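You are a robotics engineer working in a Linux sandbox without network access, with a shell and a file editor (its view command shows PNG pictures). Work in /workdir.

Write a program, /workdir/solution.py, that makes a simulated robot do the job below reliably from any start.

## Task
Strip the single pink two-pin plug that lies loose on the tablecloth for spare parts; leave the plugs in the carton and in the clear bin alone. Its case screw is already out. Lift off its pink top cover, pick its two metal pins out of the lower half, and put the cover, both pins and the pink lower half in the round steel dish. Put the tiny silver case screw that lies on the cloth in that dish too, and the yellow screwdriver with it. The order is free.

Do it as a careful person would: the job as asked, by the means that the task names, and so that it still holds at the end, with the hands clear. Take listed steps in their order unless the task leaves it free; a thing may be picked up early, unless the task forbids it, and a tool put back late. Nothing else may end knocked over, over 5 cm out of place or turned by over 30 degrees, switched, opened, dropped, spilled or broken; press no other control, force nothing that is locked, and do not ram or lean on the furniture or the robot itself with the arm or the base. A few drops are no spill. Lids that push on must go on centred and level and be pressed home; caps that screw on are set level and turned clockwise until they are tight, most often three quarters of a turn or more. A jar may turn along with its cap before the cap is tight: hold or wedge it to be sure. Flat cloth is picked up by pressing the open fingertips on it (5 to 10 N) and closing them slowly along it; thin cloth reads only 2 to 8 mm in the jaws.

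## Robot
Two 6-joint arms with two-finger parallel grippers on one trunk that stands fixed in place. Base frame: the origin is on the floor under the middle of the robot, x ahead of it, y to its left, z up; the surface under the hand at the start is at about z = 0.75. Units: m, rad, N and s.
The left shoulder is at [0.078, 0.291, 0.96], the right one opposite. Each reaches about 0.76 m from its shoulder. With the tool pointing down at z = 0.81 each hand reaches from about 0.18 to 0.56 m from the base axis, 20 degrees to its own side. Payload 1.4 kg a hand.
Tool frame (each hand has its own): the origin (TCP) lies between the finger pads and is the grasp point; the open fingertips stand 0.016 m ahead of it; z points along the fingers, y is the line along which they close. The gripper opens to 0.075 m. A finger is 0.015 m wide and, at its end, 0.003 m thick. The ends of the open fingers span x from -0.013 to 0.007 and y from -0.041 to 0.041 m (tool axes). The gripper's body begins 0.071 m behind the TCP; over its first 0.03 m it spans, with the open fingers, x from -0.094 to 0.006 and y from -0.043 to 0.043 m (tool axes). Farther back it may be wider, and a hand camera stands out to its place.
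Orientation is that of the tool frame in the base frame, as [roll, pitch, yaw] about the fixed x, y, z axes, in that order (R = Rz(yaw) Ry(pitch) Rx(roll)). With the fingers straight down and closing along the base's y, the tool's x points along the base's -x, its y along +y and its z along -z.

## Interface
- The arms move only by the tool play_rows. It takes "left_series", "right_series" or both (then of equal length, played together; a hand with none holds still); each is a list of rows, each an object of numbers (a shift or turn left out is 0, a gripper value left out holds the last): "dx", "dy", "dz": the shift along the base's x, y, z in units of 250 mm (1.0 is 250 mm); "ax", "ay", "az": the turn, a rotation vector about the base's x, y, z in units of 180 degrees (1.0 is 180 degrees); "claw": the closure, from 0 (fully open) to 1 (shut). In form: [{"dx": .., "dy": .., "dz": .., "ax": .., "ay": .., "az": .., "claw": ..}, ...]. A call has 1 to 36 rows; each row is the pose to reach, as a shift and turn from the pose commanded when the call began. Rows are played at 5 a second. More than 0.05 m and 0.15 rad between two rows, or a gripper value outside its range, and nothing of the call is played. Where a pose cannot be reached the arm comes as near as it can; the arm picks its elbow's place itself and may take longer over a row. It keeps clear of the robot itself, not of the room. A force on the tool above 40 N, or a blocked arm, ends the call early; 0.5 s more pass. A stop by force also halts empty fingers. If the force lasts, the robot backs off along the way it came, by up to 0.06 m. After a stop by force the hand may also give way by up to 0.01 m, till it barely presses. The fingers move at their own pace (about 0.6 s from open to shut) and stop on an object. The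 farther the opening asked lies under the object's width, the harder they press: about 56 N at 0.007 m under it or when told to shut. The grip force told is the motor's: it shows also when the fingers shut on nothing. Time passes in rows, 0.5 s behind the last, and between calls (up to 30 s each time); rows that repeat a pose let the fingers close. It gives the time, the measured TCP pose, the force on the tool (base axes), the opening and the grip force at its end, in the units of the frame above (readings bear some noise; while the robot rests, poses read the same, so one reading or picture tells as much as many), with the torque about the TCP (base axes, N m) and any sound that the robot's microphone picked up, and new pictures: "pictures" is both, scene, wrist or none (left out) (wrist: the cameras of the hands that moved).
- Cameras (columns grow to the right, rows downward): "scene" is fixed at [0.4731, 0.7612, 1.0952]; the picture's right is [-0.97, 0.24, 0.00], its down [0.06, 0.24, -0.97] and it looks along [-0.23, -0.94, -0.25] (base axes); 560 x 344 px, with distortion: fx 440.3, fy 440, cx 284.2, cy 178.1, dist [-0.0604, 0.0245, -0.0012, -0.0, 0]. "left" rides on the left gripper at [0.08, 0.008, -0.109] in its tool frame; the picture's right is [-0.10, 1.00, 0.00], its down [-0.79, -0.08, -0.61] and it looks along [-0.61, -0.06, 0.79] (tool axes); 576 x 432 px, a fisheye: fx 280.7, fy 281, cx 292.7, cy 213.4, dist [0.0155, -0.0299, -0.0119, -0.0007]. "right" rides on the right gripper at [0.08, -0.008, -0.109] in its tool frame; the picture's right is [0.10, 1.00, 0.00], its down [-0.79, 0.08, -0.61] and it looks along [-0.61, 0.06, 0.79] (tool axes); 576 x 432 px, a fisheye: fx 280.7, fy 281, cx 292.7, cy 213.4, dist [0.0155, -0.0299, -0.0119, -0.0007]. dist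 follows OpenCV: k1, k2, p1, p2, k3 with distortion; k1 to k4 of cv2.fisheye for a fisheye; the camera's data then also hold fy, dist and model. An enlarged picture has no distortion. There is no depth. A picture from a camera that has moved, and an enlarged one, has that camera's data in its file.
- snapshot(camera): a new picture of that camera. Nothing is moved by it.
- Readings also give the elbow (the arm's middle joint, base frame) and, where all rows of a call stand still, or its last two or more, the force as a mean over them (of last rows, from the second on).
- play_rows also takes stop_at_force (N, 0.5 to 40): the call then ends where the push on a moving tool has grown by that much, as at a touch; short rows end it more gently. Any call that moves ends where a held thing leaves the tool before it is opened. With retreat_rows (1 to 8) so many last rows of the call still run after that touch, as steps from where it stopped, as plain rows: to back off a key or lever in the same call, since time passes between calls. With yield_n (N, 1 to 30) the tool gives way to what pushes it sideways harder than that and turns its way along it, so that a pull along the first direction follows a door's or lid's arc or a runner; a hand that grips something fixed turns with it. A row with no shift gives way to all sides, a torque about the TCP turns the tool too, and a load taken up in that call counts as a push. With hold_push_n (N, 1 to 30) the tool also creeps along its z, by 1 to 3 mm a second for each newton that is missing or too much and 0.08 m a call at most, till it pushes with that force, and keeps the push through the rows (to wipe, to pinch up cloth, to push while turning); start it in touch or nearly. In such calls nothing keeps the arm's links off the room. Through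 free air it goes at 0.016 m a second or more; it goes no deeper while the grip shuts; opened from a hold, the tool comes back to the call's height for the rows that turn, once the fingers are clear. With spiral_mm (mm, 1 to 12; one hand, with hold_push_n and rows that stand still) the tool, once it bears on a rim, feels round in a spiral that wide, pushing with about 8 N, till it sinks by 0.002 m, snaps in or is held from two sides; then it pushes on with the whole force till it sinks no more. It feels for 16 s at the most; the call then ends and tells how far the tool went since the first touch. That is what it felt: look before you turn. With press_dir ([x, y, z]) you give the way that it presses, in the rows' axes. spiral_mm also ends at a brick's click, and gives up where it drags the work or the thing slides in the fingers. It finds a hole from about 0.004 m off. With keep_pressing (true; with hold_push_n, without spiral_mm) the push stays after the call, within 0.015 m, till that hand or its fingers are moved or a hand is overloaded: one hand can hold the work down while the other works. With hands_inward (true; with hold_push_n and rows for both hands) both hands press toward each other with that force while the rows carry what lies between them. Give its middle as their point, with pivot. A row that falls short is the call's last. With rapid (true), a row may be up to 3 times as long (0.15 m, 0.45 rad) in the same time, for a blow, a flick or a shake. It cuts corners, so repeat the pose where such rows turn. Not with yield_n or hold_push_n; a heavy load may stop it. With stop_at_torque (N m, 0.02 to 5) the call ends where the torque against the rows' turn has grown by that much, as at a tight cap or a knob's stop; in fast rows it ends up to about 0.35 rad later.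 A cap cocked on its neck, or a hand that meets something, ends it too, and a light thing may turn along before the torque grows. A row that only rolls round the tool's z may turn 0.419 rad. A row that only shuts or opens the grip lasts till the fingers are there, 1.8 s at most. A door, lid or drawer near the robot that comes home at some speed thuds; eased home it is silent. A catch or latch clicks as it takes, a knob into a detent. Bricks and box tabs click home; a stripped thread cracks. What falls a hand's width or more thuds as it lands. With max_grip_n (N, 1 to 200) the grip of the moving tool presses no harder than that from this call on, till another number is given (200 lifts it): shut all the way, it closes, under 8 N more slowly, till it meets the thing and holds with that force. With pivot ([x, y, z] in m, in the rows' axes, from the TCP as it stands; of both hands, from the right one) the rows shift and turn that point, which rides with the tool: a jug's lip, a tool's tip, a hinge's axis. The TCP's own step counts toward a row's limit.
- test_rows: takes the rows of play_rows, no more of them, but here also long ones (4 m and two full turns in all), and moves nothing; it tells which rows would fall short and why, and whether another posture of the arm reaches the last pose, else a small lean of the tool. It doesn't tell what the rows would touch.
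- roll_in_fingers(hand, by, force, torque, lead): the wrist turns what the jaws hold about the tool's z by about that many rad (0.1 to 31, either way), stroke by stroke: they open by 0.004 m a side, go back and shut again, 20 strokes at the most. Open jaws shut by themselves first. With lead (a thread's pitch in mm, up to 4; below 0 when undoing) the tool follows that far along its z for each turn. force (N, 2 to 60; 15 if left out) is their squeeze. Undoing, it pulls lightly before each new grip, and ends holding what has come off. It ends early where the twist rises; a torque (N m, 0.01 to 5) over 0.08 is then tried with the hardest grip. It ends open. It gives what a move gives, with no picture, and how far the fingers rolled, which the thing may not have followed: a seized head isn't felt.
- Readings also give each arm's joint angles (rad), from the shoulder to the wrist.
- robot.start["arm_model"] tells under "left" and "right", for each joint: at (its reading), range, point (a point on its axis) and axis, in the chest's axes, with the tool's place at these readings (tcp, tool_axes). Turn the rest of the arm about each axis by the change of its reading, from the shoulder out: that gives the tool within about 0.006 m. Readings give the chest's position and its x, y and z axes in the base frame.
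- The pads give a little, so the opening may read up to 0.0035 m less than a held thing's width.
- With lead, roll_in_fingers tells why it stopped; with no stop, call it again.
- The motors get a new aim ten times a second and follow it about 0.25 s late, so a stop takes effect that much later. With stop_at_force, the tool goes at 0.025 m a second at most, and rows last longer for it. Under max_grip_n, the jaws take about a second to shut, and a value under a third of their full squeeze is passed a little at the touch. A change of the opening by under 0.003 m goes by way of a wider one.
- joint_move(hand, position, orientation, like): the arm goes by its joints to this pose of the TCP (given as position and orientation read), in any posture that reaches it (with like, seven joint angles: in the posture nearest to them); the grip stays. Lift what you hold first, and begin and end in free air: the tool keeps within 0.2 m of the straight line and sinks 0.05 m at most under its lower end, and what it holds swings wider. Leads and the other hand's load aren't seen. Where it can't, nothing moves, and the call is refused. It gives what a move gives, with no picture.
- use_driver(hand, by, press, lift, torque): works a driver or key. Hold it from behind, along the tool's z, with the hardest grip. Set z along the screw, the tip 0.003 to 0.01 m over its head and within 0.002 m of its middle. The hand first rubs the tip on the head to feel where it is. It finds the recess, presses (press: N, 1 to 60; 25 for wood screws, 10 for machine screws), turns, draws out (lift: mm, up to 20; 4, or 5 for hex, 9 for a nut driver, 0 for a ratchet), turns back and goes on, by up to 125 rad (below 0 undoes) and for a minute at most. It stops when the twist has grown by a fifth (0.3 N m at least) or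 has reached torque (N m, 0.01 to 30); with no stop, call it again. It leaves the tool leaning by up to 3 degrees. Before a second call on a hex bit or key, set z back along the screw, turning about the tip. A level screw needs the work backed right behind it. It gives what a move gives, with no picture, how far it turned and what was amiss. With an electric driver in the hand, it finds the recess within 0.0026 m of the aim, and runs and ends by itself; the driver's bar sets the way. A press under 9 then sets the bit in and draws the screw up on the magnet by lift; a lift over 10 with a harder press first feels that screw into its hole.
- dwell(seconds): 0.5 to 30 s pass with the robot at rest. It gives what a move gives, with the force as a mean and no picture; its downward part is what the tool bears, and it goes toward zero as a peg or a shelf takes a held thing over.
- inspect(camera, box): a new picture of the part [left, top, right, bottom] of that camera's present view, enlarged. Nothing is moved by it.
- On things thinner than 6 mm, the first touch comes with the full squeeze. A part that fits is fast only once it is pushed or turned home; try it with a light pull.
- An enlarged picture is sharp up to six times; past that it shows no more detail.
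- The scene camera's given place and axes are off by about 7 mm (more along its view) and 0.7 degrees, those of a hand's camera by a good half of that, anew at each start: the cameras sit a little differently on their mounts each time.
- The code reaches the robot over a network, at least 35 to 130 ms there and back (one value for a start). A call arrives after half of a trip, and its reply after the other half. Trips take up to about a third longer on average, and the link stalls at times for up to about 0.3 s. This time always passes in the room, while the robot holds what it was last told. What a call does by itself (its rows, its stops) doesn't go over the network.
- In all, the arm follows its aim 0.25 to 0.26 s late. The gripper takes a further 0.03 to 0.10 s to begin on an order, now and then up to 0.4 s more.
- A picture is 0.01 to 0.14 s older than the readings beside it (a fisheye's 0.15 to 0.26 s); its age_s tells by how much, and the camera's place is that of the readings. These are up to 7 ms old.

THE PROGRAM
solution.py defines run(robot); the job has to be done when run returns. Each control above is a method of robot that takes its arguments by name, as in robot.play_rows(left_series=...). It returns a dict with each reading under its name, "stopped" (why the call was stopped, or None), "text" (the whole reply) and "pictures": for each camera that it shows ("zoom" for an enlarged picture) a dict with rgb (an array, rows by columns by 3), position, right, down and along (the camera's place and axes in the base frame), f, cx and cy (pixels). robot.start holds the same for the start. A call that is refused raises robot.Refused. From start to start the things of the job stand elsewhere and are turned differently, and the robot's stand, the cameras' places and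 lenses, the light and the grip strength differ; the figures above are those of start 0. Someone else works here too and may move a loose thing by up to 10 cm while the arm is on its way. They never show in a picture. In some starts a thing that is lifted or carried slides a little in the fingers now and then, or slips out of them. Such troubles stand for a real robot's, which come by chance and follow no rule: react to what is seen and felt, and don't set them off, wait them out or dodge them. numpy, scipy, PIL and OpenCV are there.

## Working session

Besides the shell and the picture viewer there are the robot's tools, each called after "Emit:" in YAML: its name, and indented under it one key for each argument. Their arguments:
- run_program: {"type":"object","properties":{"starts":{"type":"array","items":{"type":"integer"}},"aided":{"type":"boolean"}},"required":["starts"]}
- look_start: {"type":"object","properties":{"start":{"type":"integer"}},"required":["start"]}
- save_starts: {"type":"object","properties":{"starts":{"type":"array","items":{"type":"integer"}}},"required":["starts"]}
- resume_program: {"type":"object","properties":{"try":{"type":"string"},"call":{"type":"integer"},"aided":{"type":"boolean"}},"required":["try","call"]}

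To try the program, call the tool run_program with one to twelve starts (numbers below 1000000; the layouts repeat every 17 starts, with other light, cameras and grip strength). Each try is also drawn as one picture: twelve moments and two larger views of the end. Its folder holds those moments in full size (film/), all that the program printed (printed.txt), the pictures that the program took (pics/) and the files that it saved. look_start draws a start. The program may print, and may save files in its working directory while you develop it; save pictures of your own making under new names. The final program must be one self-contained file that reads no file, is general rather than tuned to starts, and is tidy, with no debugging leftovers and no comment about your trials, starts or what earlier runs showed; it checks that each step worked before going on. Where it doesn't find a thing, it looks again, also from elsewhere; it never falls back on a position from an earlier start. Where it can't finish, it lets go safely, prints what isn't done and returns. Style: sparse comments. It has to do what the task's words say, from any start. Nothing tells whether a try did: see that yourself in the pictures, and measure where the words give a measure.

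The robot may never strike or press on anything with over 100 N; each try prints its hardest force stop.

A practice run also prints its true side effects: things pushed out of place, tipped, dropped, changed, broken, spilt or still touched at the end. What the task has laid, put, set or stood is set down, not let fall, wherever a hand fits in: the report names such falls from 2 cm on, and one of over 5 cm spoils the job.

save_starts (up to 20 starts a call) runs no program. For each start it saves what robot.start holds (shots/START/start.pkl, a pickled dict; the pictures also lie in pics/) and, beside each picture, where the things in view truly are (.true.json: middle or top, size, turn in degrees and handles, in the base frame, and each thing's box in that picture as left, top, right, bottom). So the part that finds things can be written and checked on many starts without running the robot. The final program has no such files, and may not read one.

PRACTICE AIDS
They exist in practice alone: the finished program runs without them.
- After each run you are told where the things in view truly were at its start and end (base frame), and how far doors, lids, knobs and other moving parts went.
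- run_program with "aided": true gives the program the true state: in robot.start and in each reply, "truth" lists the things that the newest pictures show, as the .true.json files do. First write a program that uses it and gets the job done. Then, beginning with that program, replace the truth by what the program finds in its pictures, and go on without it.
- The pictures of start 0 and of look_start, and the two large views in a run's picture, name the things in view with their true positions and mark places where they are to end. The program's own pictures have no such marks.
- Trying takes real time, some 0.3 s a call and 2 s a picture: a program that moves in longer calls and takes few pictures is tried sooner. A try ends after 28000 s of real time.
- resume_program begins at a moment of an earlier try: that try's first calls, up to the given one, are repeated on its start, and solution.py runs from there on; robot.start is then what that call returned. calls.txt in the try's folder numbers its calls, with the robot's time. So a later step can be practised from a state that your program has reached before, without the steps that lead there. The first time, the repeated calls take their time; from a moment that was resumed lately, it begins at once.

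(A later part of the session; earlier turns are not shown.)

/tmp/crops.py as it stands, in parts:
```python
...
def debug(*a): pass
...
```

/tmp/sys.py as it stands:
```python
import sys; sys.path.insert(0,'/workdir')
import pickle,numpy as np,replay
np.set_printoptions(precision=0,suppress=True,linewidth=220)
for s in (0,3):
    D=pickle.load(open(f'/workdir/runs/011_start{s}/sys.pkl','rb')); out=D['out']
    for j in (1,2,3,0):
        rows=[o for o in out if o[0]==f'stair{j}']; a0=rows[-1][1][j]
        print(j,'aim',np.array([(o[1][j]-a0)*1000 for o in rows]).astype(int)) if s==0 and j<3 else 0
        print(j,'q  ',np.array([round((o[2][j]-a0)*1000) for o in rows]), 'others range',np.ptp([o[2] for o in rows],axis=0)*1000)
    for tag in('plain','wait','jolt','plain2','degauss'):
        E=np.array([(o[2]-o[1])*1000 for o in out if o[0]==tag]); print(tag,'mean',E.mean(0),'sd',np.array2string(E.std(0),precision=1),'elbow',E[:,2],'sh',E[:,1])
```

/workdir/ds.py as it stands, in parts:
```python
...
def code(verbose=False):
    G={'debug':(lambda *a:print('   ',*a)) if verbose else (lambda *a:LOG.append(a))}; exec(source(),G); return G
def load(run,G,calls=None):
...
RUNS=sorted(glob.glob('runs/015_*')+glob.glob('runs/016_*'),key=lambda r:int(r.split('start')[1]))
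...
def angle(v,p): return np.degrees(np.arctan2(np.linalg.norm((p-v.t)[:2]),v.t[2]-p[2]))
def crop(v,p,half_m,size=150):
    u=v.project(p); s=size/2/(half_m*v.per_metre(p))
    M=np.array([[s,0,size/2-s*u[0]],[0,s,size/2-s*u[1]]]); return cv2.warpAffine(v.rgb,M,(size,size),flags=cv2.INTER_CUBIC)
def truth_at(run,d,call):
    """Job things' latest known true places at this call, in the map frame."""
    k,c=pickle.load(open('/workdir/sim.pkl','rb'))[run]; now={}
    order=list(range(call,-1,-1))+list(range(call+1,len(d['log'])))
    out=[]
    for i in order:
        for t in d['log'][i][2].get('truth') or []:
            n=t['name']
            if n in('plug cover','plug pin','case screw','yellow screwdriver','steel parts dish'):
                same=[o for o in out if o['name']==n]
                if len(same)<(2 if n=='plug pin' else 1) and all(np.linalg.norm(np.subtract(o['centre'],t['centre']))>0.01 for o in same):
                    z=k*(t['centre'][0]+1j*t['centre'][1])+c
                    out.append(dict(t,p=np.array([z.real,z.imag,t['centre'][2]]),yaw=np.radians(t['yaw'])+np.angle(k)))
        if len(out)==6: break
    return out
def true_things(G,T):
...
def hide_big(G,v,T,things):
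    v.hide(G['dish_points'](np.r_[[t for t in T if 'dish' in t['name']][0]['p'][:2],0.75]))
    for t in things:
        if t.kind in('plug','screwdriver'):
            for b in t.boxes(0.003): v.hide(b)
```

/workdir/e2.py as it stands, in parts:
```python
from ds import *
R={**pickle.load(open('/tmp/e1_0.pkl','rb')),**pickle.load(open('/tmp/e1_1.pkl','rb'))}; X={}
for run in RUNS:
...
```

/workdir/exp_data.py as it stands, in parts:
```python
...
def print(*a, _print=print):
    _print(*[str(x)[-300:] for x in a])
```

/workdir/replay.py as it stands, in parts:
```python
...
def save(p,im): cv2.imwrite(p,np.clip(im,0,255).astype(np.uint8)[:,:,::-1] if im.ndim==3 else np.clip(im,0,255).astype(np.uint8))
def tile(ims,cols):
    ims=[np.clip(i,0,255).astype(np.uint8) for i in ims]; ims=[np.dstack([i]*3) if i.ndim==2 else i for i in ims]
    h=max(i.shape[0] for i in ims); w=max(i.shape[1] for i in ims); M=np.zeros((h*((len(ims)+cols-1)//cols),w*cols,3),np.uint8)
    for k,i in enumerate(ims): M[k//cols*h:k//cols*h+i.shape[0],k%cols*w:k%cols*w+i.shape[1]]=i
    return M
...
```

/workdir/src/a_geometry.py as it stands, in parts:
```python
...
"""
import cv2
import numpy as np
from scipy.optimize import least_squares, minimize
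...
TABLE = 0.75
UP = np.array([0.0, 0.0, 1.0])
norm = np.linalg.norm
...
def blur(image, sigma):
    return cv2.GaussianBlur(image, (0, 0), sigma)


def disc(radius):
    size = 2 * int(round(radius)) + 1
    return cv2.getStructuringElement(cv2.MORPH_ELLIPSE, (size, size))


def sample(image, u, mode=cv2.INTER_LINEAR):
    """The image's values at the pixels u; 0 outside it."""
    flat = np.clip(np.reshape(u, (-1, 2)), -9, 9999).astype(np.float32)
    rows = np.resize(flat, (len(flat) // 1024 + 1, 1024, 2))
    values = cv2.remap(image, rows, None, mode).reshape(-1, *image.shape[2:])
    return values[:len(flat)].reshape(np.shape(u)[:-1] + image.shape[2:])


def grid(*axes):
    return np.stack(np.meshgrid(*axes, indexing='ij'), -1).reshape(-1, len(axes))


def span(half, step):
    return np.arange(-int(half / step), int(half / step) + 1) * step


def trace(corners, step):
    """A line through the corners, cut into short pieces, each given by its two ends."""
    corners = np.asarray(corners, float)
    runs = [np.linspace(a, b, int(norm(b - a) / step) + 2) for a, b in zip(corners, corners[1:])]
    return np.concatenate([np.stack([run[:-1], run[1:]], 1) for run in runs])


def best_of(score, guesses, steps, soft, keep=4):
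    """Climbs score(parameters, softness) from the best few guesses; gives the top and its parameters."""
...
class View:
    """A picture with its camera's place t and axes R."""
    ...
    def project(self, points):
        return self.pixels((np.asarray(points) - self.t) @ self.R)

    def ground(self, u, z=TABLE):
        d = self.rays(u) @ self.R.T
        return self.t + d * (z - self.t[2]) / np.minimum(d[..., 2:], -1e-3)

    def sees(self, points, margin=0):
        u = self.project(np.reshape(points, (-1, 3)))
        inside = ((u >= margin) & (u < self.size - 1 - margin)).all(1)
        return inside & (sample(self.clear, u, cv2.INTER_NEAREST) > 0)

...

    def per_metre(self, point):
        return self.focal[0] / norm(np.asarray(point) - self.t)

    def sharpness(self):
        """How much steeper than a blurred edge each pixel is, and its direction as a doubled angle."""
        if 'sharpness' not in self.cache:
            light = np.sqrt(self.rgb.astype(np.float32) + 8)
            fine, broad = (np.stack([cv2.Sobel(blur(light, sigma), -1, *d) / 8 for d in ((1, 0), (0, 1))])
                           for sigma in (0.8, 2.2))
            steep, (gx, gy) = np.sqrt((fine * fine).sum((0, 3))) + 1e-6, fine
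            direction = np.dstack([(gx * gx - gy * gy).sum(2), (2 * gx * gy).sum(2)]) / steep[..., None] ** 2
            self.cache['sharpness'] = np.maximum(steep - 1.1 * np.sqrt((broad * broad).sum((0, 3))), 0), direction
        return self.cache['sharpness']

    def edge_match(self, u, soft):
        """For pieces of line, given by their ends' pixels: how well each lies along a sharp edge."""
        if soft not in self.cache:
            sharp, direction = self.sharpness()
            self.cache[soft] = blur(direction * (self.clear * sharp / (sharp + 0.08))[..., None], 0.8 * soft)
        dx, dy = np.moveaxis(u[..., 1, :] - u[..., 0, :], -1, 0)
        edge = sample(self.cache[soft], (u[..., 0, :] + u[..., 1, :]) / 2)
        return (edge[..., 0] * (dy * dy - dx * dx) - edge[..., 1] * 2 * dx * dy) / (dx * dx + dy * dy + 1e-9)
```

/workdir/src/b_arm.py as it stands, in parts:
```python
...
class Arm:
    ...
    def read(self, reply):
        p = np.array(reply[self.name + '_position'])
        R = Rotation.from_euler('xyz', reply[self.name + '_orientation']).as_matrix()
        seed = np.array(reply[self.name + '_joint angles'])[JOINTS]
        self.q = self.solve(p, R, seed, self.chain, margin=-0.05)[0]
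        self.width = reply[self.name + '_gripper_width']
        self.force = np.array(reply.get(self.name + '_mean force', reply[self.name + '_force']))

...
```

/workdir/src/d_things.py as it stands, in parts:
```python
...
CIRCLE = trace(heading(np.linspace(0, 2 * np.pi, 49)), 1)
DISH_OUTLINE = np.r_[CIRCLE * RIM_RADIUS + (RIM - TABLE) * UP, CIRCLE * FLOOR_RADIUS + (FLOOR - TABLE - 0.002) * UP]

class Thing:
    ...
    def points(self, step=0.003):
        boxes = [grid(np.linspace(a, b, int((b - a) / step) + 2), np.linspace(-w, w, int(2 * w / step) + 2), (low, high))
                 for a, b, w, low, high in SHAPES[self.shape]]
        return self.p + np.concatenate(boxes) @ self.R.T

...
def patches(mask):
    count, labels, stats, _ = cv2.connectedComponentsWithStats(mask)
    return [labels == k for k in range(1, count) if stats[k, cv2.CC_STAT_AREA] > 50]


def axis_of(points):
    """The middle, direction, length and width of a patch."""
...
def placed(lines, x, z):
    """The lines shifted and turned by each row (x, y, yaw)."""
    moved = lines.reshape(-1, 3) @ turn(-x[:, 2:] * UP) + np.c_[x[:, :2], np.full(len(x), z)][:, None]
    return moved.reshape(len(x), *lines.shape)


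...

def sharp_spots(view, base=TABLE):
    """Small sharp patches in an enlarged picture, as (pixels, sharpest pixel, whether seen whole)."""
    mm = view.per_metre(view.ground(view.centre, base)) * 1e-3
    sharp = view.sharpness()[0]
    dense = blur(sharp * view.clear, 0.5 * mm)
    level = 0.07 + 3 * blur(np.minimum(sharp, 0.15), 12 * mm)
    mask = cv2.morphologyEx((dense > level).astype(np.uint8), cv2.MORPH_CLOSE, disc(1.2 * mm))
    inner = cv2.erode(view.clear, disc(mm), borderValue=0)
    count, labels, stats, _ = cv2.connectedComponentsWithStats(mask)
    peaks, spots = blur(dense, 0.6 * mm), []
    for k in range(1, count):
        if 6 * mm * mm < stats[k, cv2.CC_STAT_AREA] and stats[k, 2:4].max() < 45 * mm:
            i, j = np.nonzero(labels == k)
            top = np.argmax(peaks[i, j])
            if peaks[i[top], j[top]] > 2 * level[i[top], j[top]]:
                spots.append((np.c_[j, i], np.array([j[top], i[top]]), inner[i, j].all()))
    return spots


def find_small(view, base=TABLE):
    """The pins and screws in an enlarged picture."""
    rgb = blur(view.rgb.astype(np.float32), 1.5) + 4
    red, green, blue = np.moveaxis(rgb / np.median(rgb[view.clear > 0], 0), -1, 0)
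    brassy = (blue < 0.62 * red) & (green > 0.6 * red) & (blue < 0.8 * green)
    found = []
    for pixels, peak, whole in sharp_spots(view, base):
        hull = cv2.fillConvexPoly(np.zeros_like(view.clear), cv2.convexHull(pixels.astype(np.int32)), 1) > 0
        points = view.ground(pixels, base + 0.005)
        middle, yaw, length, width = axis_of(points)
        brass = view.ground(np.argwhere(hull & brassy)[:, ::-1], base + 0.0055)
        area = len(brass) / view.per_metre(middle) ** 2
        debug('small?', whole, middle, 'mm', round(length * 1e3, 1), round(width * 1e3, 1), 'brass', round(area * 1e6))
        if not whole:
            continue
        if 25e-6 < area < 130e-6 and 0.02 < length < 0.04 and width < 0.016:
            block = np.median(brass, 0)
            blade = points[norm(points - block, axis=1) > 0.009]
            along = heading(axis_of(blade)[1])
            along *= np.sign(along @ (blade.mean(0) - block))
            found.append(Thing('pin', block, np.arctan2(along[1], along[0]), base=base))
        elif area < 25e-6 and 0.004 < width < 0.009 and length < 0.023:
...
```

View /tmp/a.png

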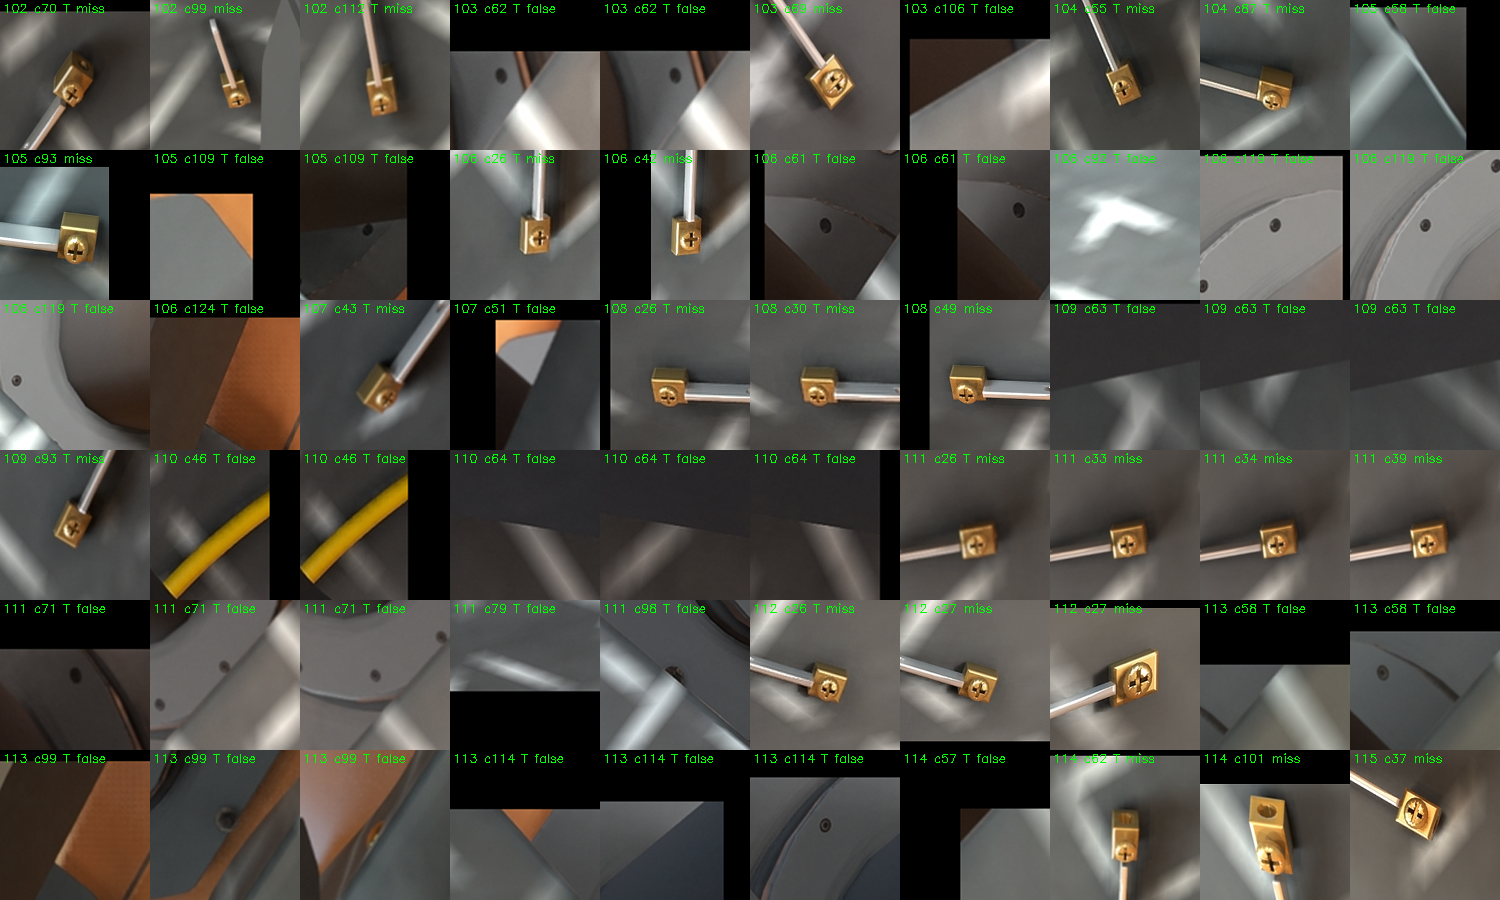

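```bash
cd /workdir
python3 - <<'E'
p='src/a_geometry.py'; s=open(p).read()
s=s.replace('''import cv2
import numpy''','''import copy

import cv2
import numpy''')
s=s.replace('''    def per_metre(self, point):
        return self.focal[0] / norm(np.asarray(point) - self.t)
''','''    def per_metre(self, point):
        """Pixels to a metre of level ground at the point."""
        u = self.project(point + np.array([(0, 0, 0), (1e-3, 0, 0), (0, 1e-3, 0)]))
        return 1e3 * np.sqrt(abs(np.linalg.det(u[1:] - u[0])))

    def slope(self, points):
        """The tangent of the angle between the upright and the line of sight to the points."""
        return norm((points - self.t)[..., :2], axis=-1) / (self.t[2] - TABLE)

    def from_above(self, middle, half, per_metre):
        """The square about the middle as it would look with the camera turned straight down."""
        view, size = copy.copy(self), int(2 * half * per_metre)
        view.R, view.dist, view.cache, view.size = np.diag([1.0, -1, -1]), None, {}, np.array([size, size])
        view.focal = np.full(2, (self.t[2] - middle[2]) * per_metre)
        view.centre = size / 2 - (middle - self.t)[:2] * [1, -1] * per_metre
        offsets = (np.dstack(np.meshgrid(range(size), range(size))) - size / 2) * [1, -1] / per_metre
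        u = self.project(middle + np.dstack([offsets, np.zeros((size, size))]))
        view.rgb = sample(self.rgb, np.clip(u, 0, self.size - 1), cv2.INTER_CUBIC)
        view.clear = sample(self.clear, u, cv2.INTER_NEAREST)
        return view
''')
open(p,'w').write(s)
E
cat > e5c.py <<'E'
from ds import *
G=code(); out=[]
for run in RUNS:
    d,V=load(run,G); seen=[]
    for v in V:
        if v.dist is not None or run.endswith('107') and (v.call<42 or 111<=v.call<115): continue
        T=truth_at(run,d,v.call); things=true_things(G,T)
        box=v.args['box']; is_tile=box[2]-box[0]>150
        wide=[w for w in V if w.dist is not None and w.call<v.call][-1]
        mid=wide.ground(np.array([box[0]+box[2],box[1]+box[3]])/2,0.755)
        if angle(v,mid)>58 or mid[0]<0.17: continue
        if any(np.linalg.norm(mid-m)<0.015 and w==wide.call and t==is_tile for m,w,t in seen): continue
        seen.append((mid,wide.call,is_tile))
        hide_big(G,v,T,things)
        if not v.sees(mid)[0] and not is_tile: continue
        out.append((run[-3:],is_tile,mid,{k:x for k,x in v.__dict__.items() if k not in('cache','truth')},[t.__dict__ for t in things]))
print(len(out),sum(o[1] for o in out)); pickle.dump(out,open('/tmp/small.pkl','wb'))
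E
time python3 e5c.py
cat >> ds.py <<'E'
def obj(cls,d):
    o=cls.__new__(cls); o.__dict__.update(d); o.cache={}; return o
def small_set(G):
    return [(r,t,m,obj(G['View'],v),[obj(G['Thing'],x) for x in th]) for r,t,m,v,th in pickle.load(open('/tmp/small.pkl','rb'))]
E
python3 - <<'E'
from ds import *
G=code(); S=small_set(G); ims=[]
for is_tile in(True,False):
    a=np.array([(angle(v,m),v.per_metre(m)/1e3) for r,t,m,v,th in S if t==is_tile])
    print(is_tile,[ (lo,np.percentile(a[(a[:,0]>=lo)&(a[:,0]<lo+10),1],[5,50,95]).round(1)) for lo in range(0,60,10) if ((a[:,0]>=lo)&(a[:,0]<lo+10)).any()])
for r,t,m,v,th in S:
    p=[x for x in th if x.kind=='screw'][0].p
    if v.sees(p,20)[0] and angle(v,p)<55:
        a=v.from_above(p+[0,0,0.009],0.0135,10000); s=a.sharpness()[0]
        im=cv2.resize(a.rgb,(150,150),interpolation=cv2.INTER_AREA); cv2.putText(im,f'{r} c{v.call} {round(angle(v,p))} {v.per_metre(p)/1e3:.1f}',(3,12),0,0.4,(0,255,0),1); ims.append(im)
save('/tmp/a.png',tile(ims[:50],10))
E
```

```text
890 266
True [(0, array([2.7, 2.8, 2.8])), (10, array([2.6, 2.7, 2.8])), (20, array([1.3, 2.6, 2.7])), (30, array([1.2, 2.4, 2.6])), (40, array([1.2, 2.3, 2.5])), (50, array([1.2, 2.1, 2.2]))]
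False [(0, array([5.6, 5.9, 6.3])), (10, array([4.9, 5.9, 6.3])), (20, array([4.5, 5.6, 6.2])), (30, array([3.1, 4.8, 5.5])), (40, array([1.6, 3.6, 4.9])), (50, array([2.2, 3.6, 4.6]))]
real	0m53.788s
user	0m39.676s
sys	0m8.481s
```

View /tmp/a.png

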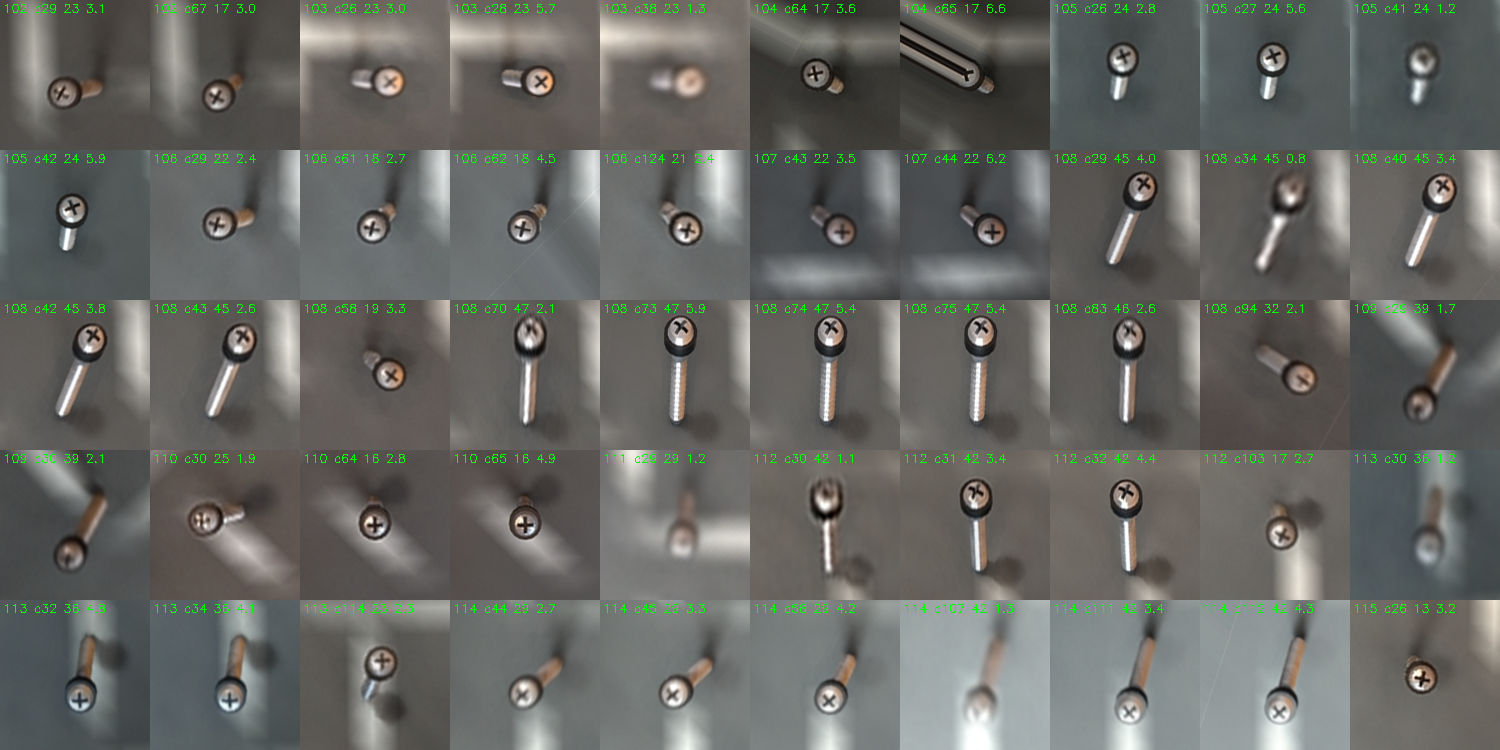

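```bash
cd /workdir && python3 - <<'E'
p='src/d_things.py'; s=open(p).read()
s=s[:s.index('def sharp_spots')]+'''def sharp_spots(view, base=TABLE):
    """Small sharp patches in a close view from above, as (mask, whether seen whole)."""
    mm = view.per_metre(view.ground(view.size / 2, base)) * 1e-3
    sharp = view.sharpness()[0] * cv2.erode(view.clear, disc(2))
    dense = blur(sharp, 0.5 * mm)
    level = 0.06 + 3 * blur(np.minimum(sharp, 0.15), 12 * mm)
    mask = cv2.morphologyEx((dense > level).astype(np.uint8), cv2.MORPH_CLOSE, disc(1.2 * mm))
    inner = cv2.erode(view.clear, disc(mm + 2), borderValue=0)
    count, labels, stats, _ = cv2.connectedComponentsWithStats(mask)
    standing_out = blur(dense, 0.6 * mm) > 1.6 * level
    spots = [labels == k for k in range(1, count) if stats[k, 4] > 4 * mm * mm and stats[k, 2:4].max() < 70 * mm]
    return [(spot, inner[spot].all()) for spot in spots if standing_out[spot].any()]


def points_of(view, mask, z):
    return view.ground(np.argwhere(mask)[:, ::-1], z)


def fit_lines(view, lines, guesses, steps, base):
    def score(x, soft):
        return view.edge_match(view.project(placed(lines, x, base)), soft).mean(1)

    return best_of(score, guesses, steps, 3, keep=2)


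def fit_upright_screw(view, spot, base):
    head = points_of(view, spot, base + 0.014)
    middle = head.mean(0)
    slope, away = view.slope(middle), np.arctan2(*(middle - view.t)[1::-1])
    near = CIRCLE[::2][CIRCLE[::2, :, 0].mean(1) < 0]
    shank_top = max(0.013 - 0.003 / (slope + 1e-3), 0.001)
    lines = np.concatenate([near * 0.0026 + 0.013 * UP, near * 0.0021 + 0.0143 * UP, near * -0.0024 + 0.0143 * UP]
                           + [trace([(0, y, 0), (0, y, shank_top)], 0.0006 / (slope + 0.01)) for y in (-0.0012, 0.0012)])
    guesses = np.unique(np.round(head[:, :2] / 0.0005), axis=0) * 0.0005
    top, x = fit_lines(view, lines, np.c_[guesses, np.full(len(guesses), away)], [0.0005, 0.0005, 0.01], base)
    return Thing('upright screw', x, 0.0, top, base)


def fit_lying_screw(view, spot, base):
    middle, yaw = axis_of(points_of(view, spot, base + 0.002))[:2]
    guesses = grid(middle[0] + span(0.0031, 0.0006), middle[1] + span(0.0031, 0.0006),
                   yaw + np.r_[span(0.21, 0.1), span(0.21, 0.1) + np.pi])
    top, x = fit_lines(view, SCREW_OUTLINE, guesses, [0.0006, 0.0006, 0.1], base)
    return Thing('screw', x, x[2], top, base)


def fit_pin(view, block, base):
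    """Finds the blade that sticks out of a brass block."""
    guesses = grid(block[0] + span(0.0011, 0.0005), block[1] + span(0.0011, 0.0005), np.arange(0, 2 * np.pi, 0.035))
    top, x = max((fit_lines(view, lines, guesses, [0.0005, 0.0005, 0.035], base) for lines in BLADE_OUTLINES),
                 key=lambda fit: fit[0])
    return Thing('pin', block, x[2], top, base)


def find_small(view, base=TABLE):
    """The pins and screws in a close view from above."""
    rgb = blur(view.rgb.astype(np.float32), 1.5) + 4
    red, green, blue = np.moveaxis(rgb / np.median(rgb[view.clear > 0], 0), -1, 0)
    brassy = (blue < 0.62 * red) & (green > 0.6 * red) & (blue < 0.8 * green)
    scale = view.per_metre(view.ground(view.size / 2, base))
    found = []
    for spot, whole in sharp_spots(view, base):
        filled = cv2.morphologyEx(spot.astype(np.uint8), cv2.MORPH_CLOSE, disc(0.003 * scale)) > 0
        brass = cv2.morphologyEx((filled & brassy).astype(np.uint8), cv2.MORPH_CLOSE, disc(0.001 * scale))
        blocks = [block for block in patches(cv2.morphologyEx(brass, cv2.MORPH_OPEN, disc(0.0018 * scale)))
                  if 28e-6 < block.sum() / scale ** 2 < 150e-6]
        found += [fit_pin(view, points_of(view, block, base + 0.0045).mean(0), base) for block in blocks]
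        length, width = axis_of(points_of(view, spot, base + 0.005))[2:]
        if whole and not blocks and length < 0.03 and width < 0.011:
            fits = [fit(view, spot, base) for fit in (fit_upright_screw, fit_lying_screw)]
            debug('screw?', [round(fit.score, 2) for fit in fits], fits[0].p, round(length * 1e3), round(width * 1e3))
            found.append(max(fits, key=lambda fit: fit.score))
    return [thing for thing in found if thing.score > SMALL_SCORE]
'''
s=s.replace('''DISH_OUTLINE =''','''SMALL_SCORE = 0.0
SCREW_OUTLINE = np.concatenate([trace(np.array(corners) * 1e-3, 0.0006) for corners in (
    [(-7.3, 1.2, 1.2), (5, 1.2, 2.3)], [(-7.3, -1.2, 1.2), (5, -1.2, 2.3)],
    [(5.5, 1.3, 2.5), (5.5, 2.6, 2.5), (6.8, 2.6, 2.5), (7.5, 0, 2.5), (6.8, -2.6, 2.5), (5.5, -2.6, 2.5), (5.5, -1.3, 2.5)])])
# The blade's long edges with the pin on edge and on its side.
BLADE_OUTLINES = [np.concatenate([trace([(0.007, s * y, z), (0.022, s * y, z)], 0.001) for s in (-1, 1)])
                  for y, z in ((0.00075, 0.0065), (0.0031, 0.0037))]
DISH_OUTLINE =''')
open(p,'w').write(s)
E
cat > e5.py <<'E'
from ds import *
import sys, multiprocessing as mp
G=code(); S=small_set(G)
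def dist(t,p): return np.linalg.norm((t.points()-p)[:,:2],axis=1).min()
def one(k):
    r,is_tile,m,v,things=S[k]; out=[]
    small=[t for t in things if t.kind in('pin','screw')]
    sc=np.clip(v.per_metre(m),2500,6000); a=v.from_above(m,0.1 if is_tile else 0.04,sc)
    if not a.clear.any(): return out
    def good(p,mg): 
        c=np.reshape(p,(-1,3)).mean(0)
        return a.sees(p,3).all() and v.sees(p,mg).all() and angle(v,c)<(43 if is_tile else 55) and v.per_metre(c)>(2000 if is_tile else 3000) and c[0]>0.19
    def pic(p,s):
        im=crop(a,p,0.022,150); cv2.putText(im,f'{r} c{v.call} {s}',(3,12),0,0.35,(0,255,0),1); return im
    if is_tile:
        spots=[G['points_of'](a,s[0],0.755).mean(0) for s in G['sharp_spots'](a)]
        for t in small:
            if good(t.points(),20):
                ok=any(dist(t,p)<0.005 for p in spots); out.append(('T '+t.kind+(' ok' if ok else ' miss'),0,None if ok else pic(t.p,'T miss')))
        for p in spots:
            if good(p,5) and all(dist(t,p)>0.005 for t in small): out.append(('T false',0,pic(p,'T false')))
    else:
        found=G['find_small'](a)
        for t in small:
            if good(t.points(),12):
                mm=[f for f in found if np.linalg.norm(f.p-t.p)<0.005 and f.shape==t.shape]
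                if not mm: out.append(('miss '+t.kind,0,pic(t.p,'miss '+str([(f.shape[:2],round(f.score,2)) for f in found]))))
                else:
                    f=mm[0]; dy=np.degrees(G['wrap'](f.yaw-t.yaw))
                    out.append(('ok '+t.kind,np.r_[f.score,(f.p-t.p)@t.R*1e3,dy],pic(t.p,f'{f.score:.2f} {dy:.0f}') if f.score<0.4 or abs(dy)>6 else None))
        for f in found:
            if good(f.p,5) and not any(np.linalg.norm(f.p-t.p)<0.005 for t in small): out.append(('false '+f.shape,f.score,pic(f.p,f'{f.shape[:2]} F {f.score:.2f}') if f.score>0.25 else None))
    return out
with mp.Pool(2) as P: R=sum(P.map(one,range(len(S)),8),[])
for key in sorted({r[0] for r in R}):
    x=np.array([r[1] for r in R if r[0]==key]); print(key,len(x),np.percentile(x,[0,10,50,90,100],axis=0).T.round(2).tolist() if x.any() else '')
save('/tmp/a.png',tile([r[2] for r in sorted(R,key=lambda r:r[0]=='T false') if r[2] is not None][:50],10))
E
export OMP_NUM_THREADS=1; time python3 e5.py
```

```text
T false 28 
T pin ok 45 
T screw ok 15 
false pin 4 [0.49, 0.53, 0.66, 0.76, 0.78]
false screw 13 [0.17, 0.18, 0.23, 0.32, 0.33]
false upright screw 3 [0.12, 0.12, 0.13, 0.17, 0.17]
ok pin 47 [[0.62, 0.73, 0.79, 0.83, 0.85], [-4.63, -2.23, -0.74, 1.12, 3.18], [-3.27, -1.72, 0.39, 2.25, 2.73], [0.0, 0.0, 0.0, 0.0, 0.0], [-6.3, -4.06, -0.39, 4.59, 6.1]]
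ok screw 15 [[0.53, 0.6, 0.7, 0.73, 0.73], [-1.3, -1.27, 0.04, 1.48, 1.64], [-2.58, -0.76, 0.35, 1.23, 2.07], [0.0, 0.0, 0.0, 0.0, 0.0], [0.0, 0.0, 0.0, 0.0, 0.0]]
real	1m46.393s
user	2m56.992s
sys	0m17.594s
```

View /tmp/a.png

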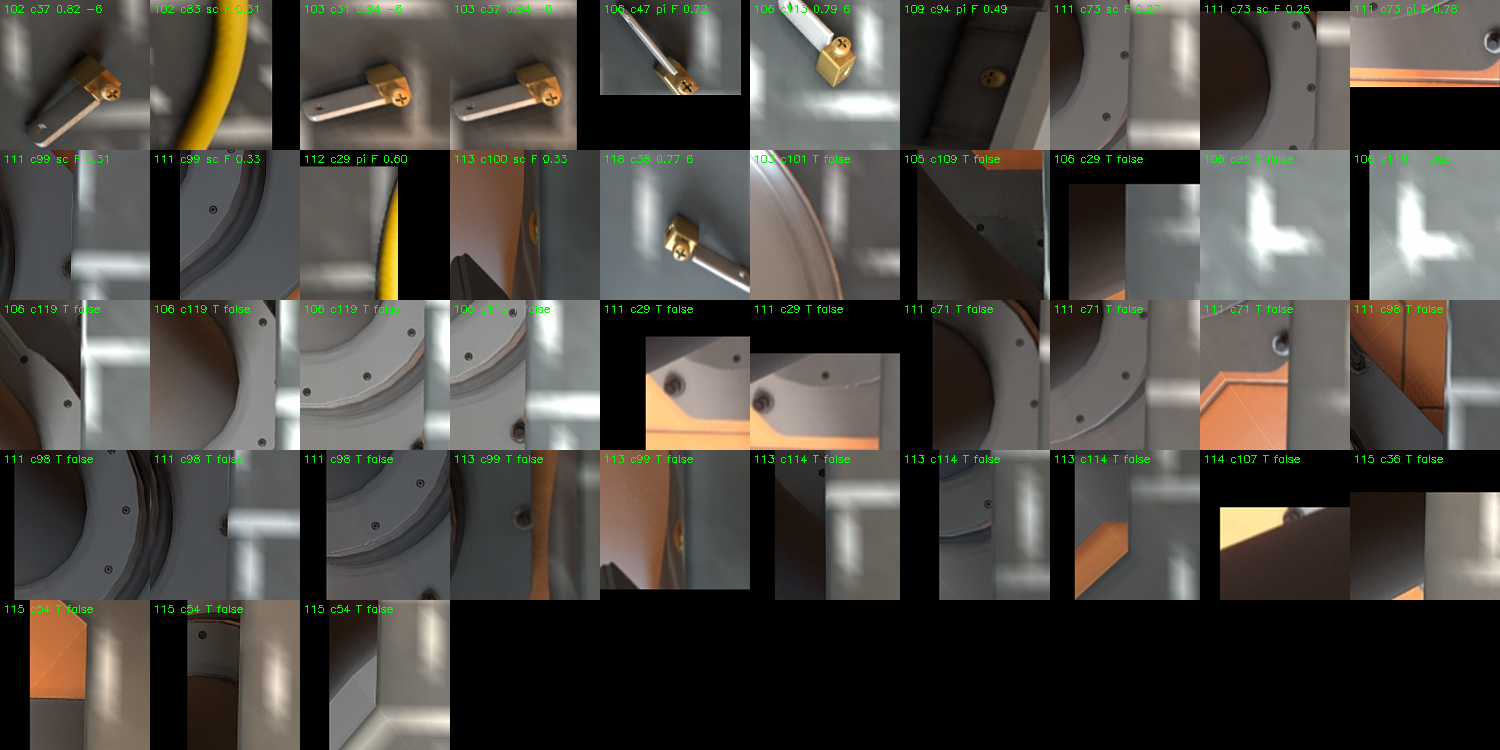

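```bash
cd /workdir && cat > e6.py <<'E'
from ds import *
G=code(); ims=[]
R={**pickle.load(open('/tmp/e1_0.pkl','rb')),**pickle.load(open('/tmp/e1_1.pkl','rb'))}
for run in [RUNS[i] for i in (9,16,7,1,4)]:
    d,V=load(run,G,calls=range(24)); T=truth_at(run,d,24); t=[x for x in true_things(G,T) if x.kind=='screwdriver'][0]
    V=[v for v in V if v.dist is not None and v.sees(t.p)[0]]; V.sort(key=lambda v:-v.per_metre(t.p))
    for v in (V+[None]*8)[:8]:
        if v is None: ims.append(np.zeros((9,9,3))); continue
        a=v.from_above(t.p+0.035*t.R[:,0]+[0,0,.009],0.095,1000); im=a.rgb.copy(); im[a.clear==0]=im[a.clear==0]//2+np.uint8([0,0,90])
        s=[round(x['score'],2) for c,x in R[run]['drivers'] if c==v.call]
        cv2.putText(im,f'{run[-3:]} c{v.call} {round(angle(v,t.p))} {s}',(3,12),0,0.4,(0,255,0),1); ims.append(im)
save('/tmp/a.png',tile(ims,8))
E
python3 e6.py
```

```text
(no output)
```

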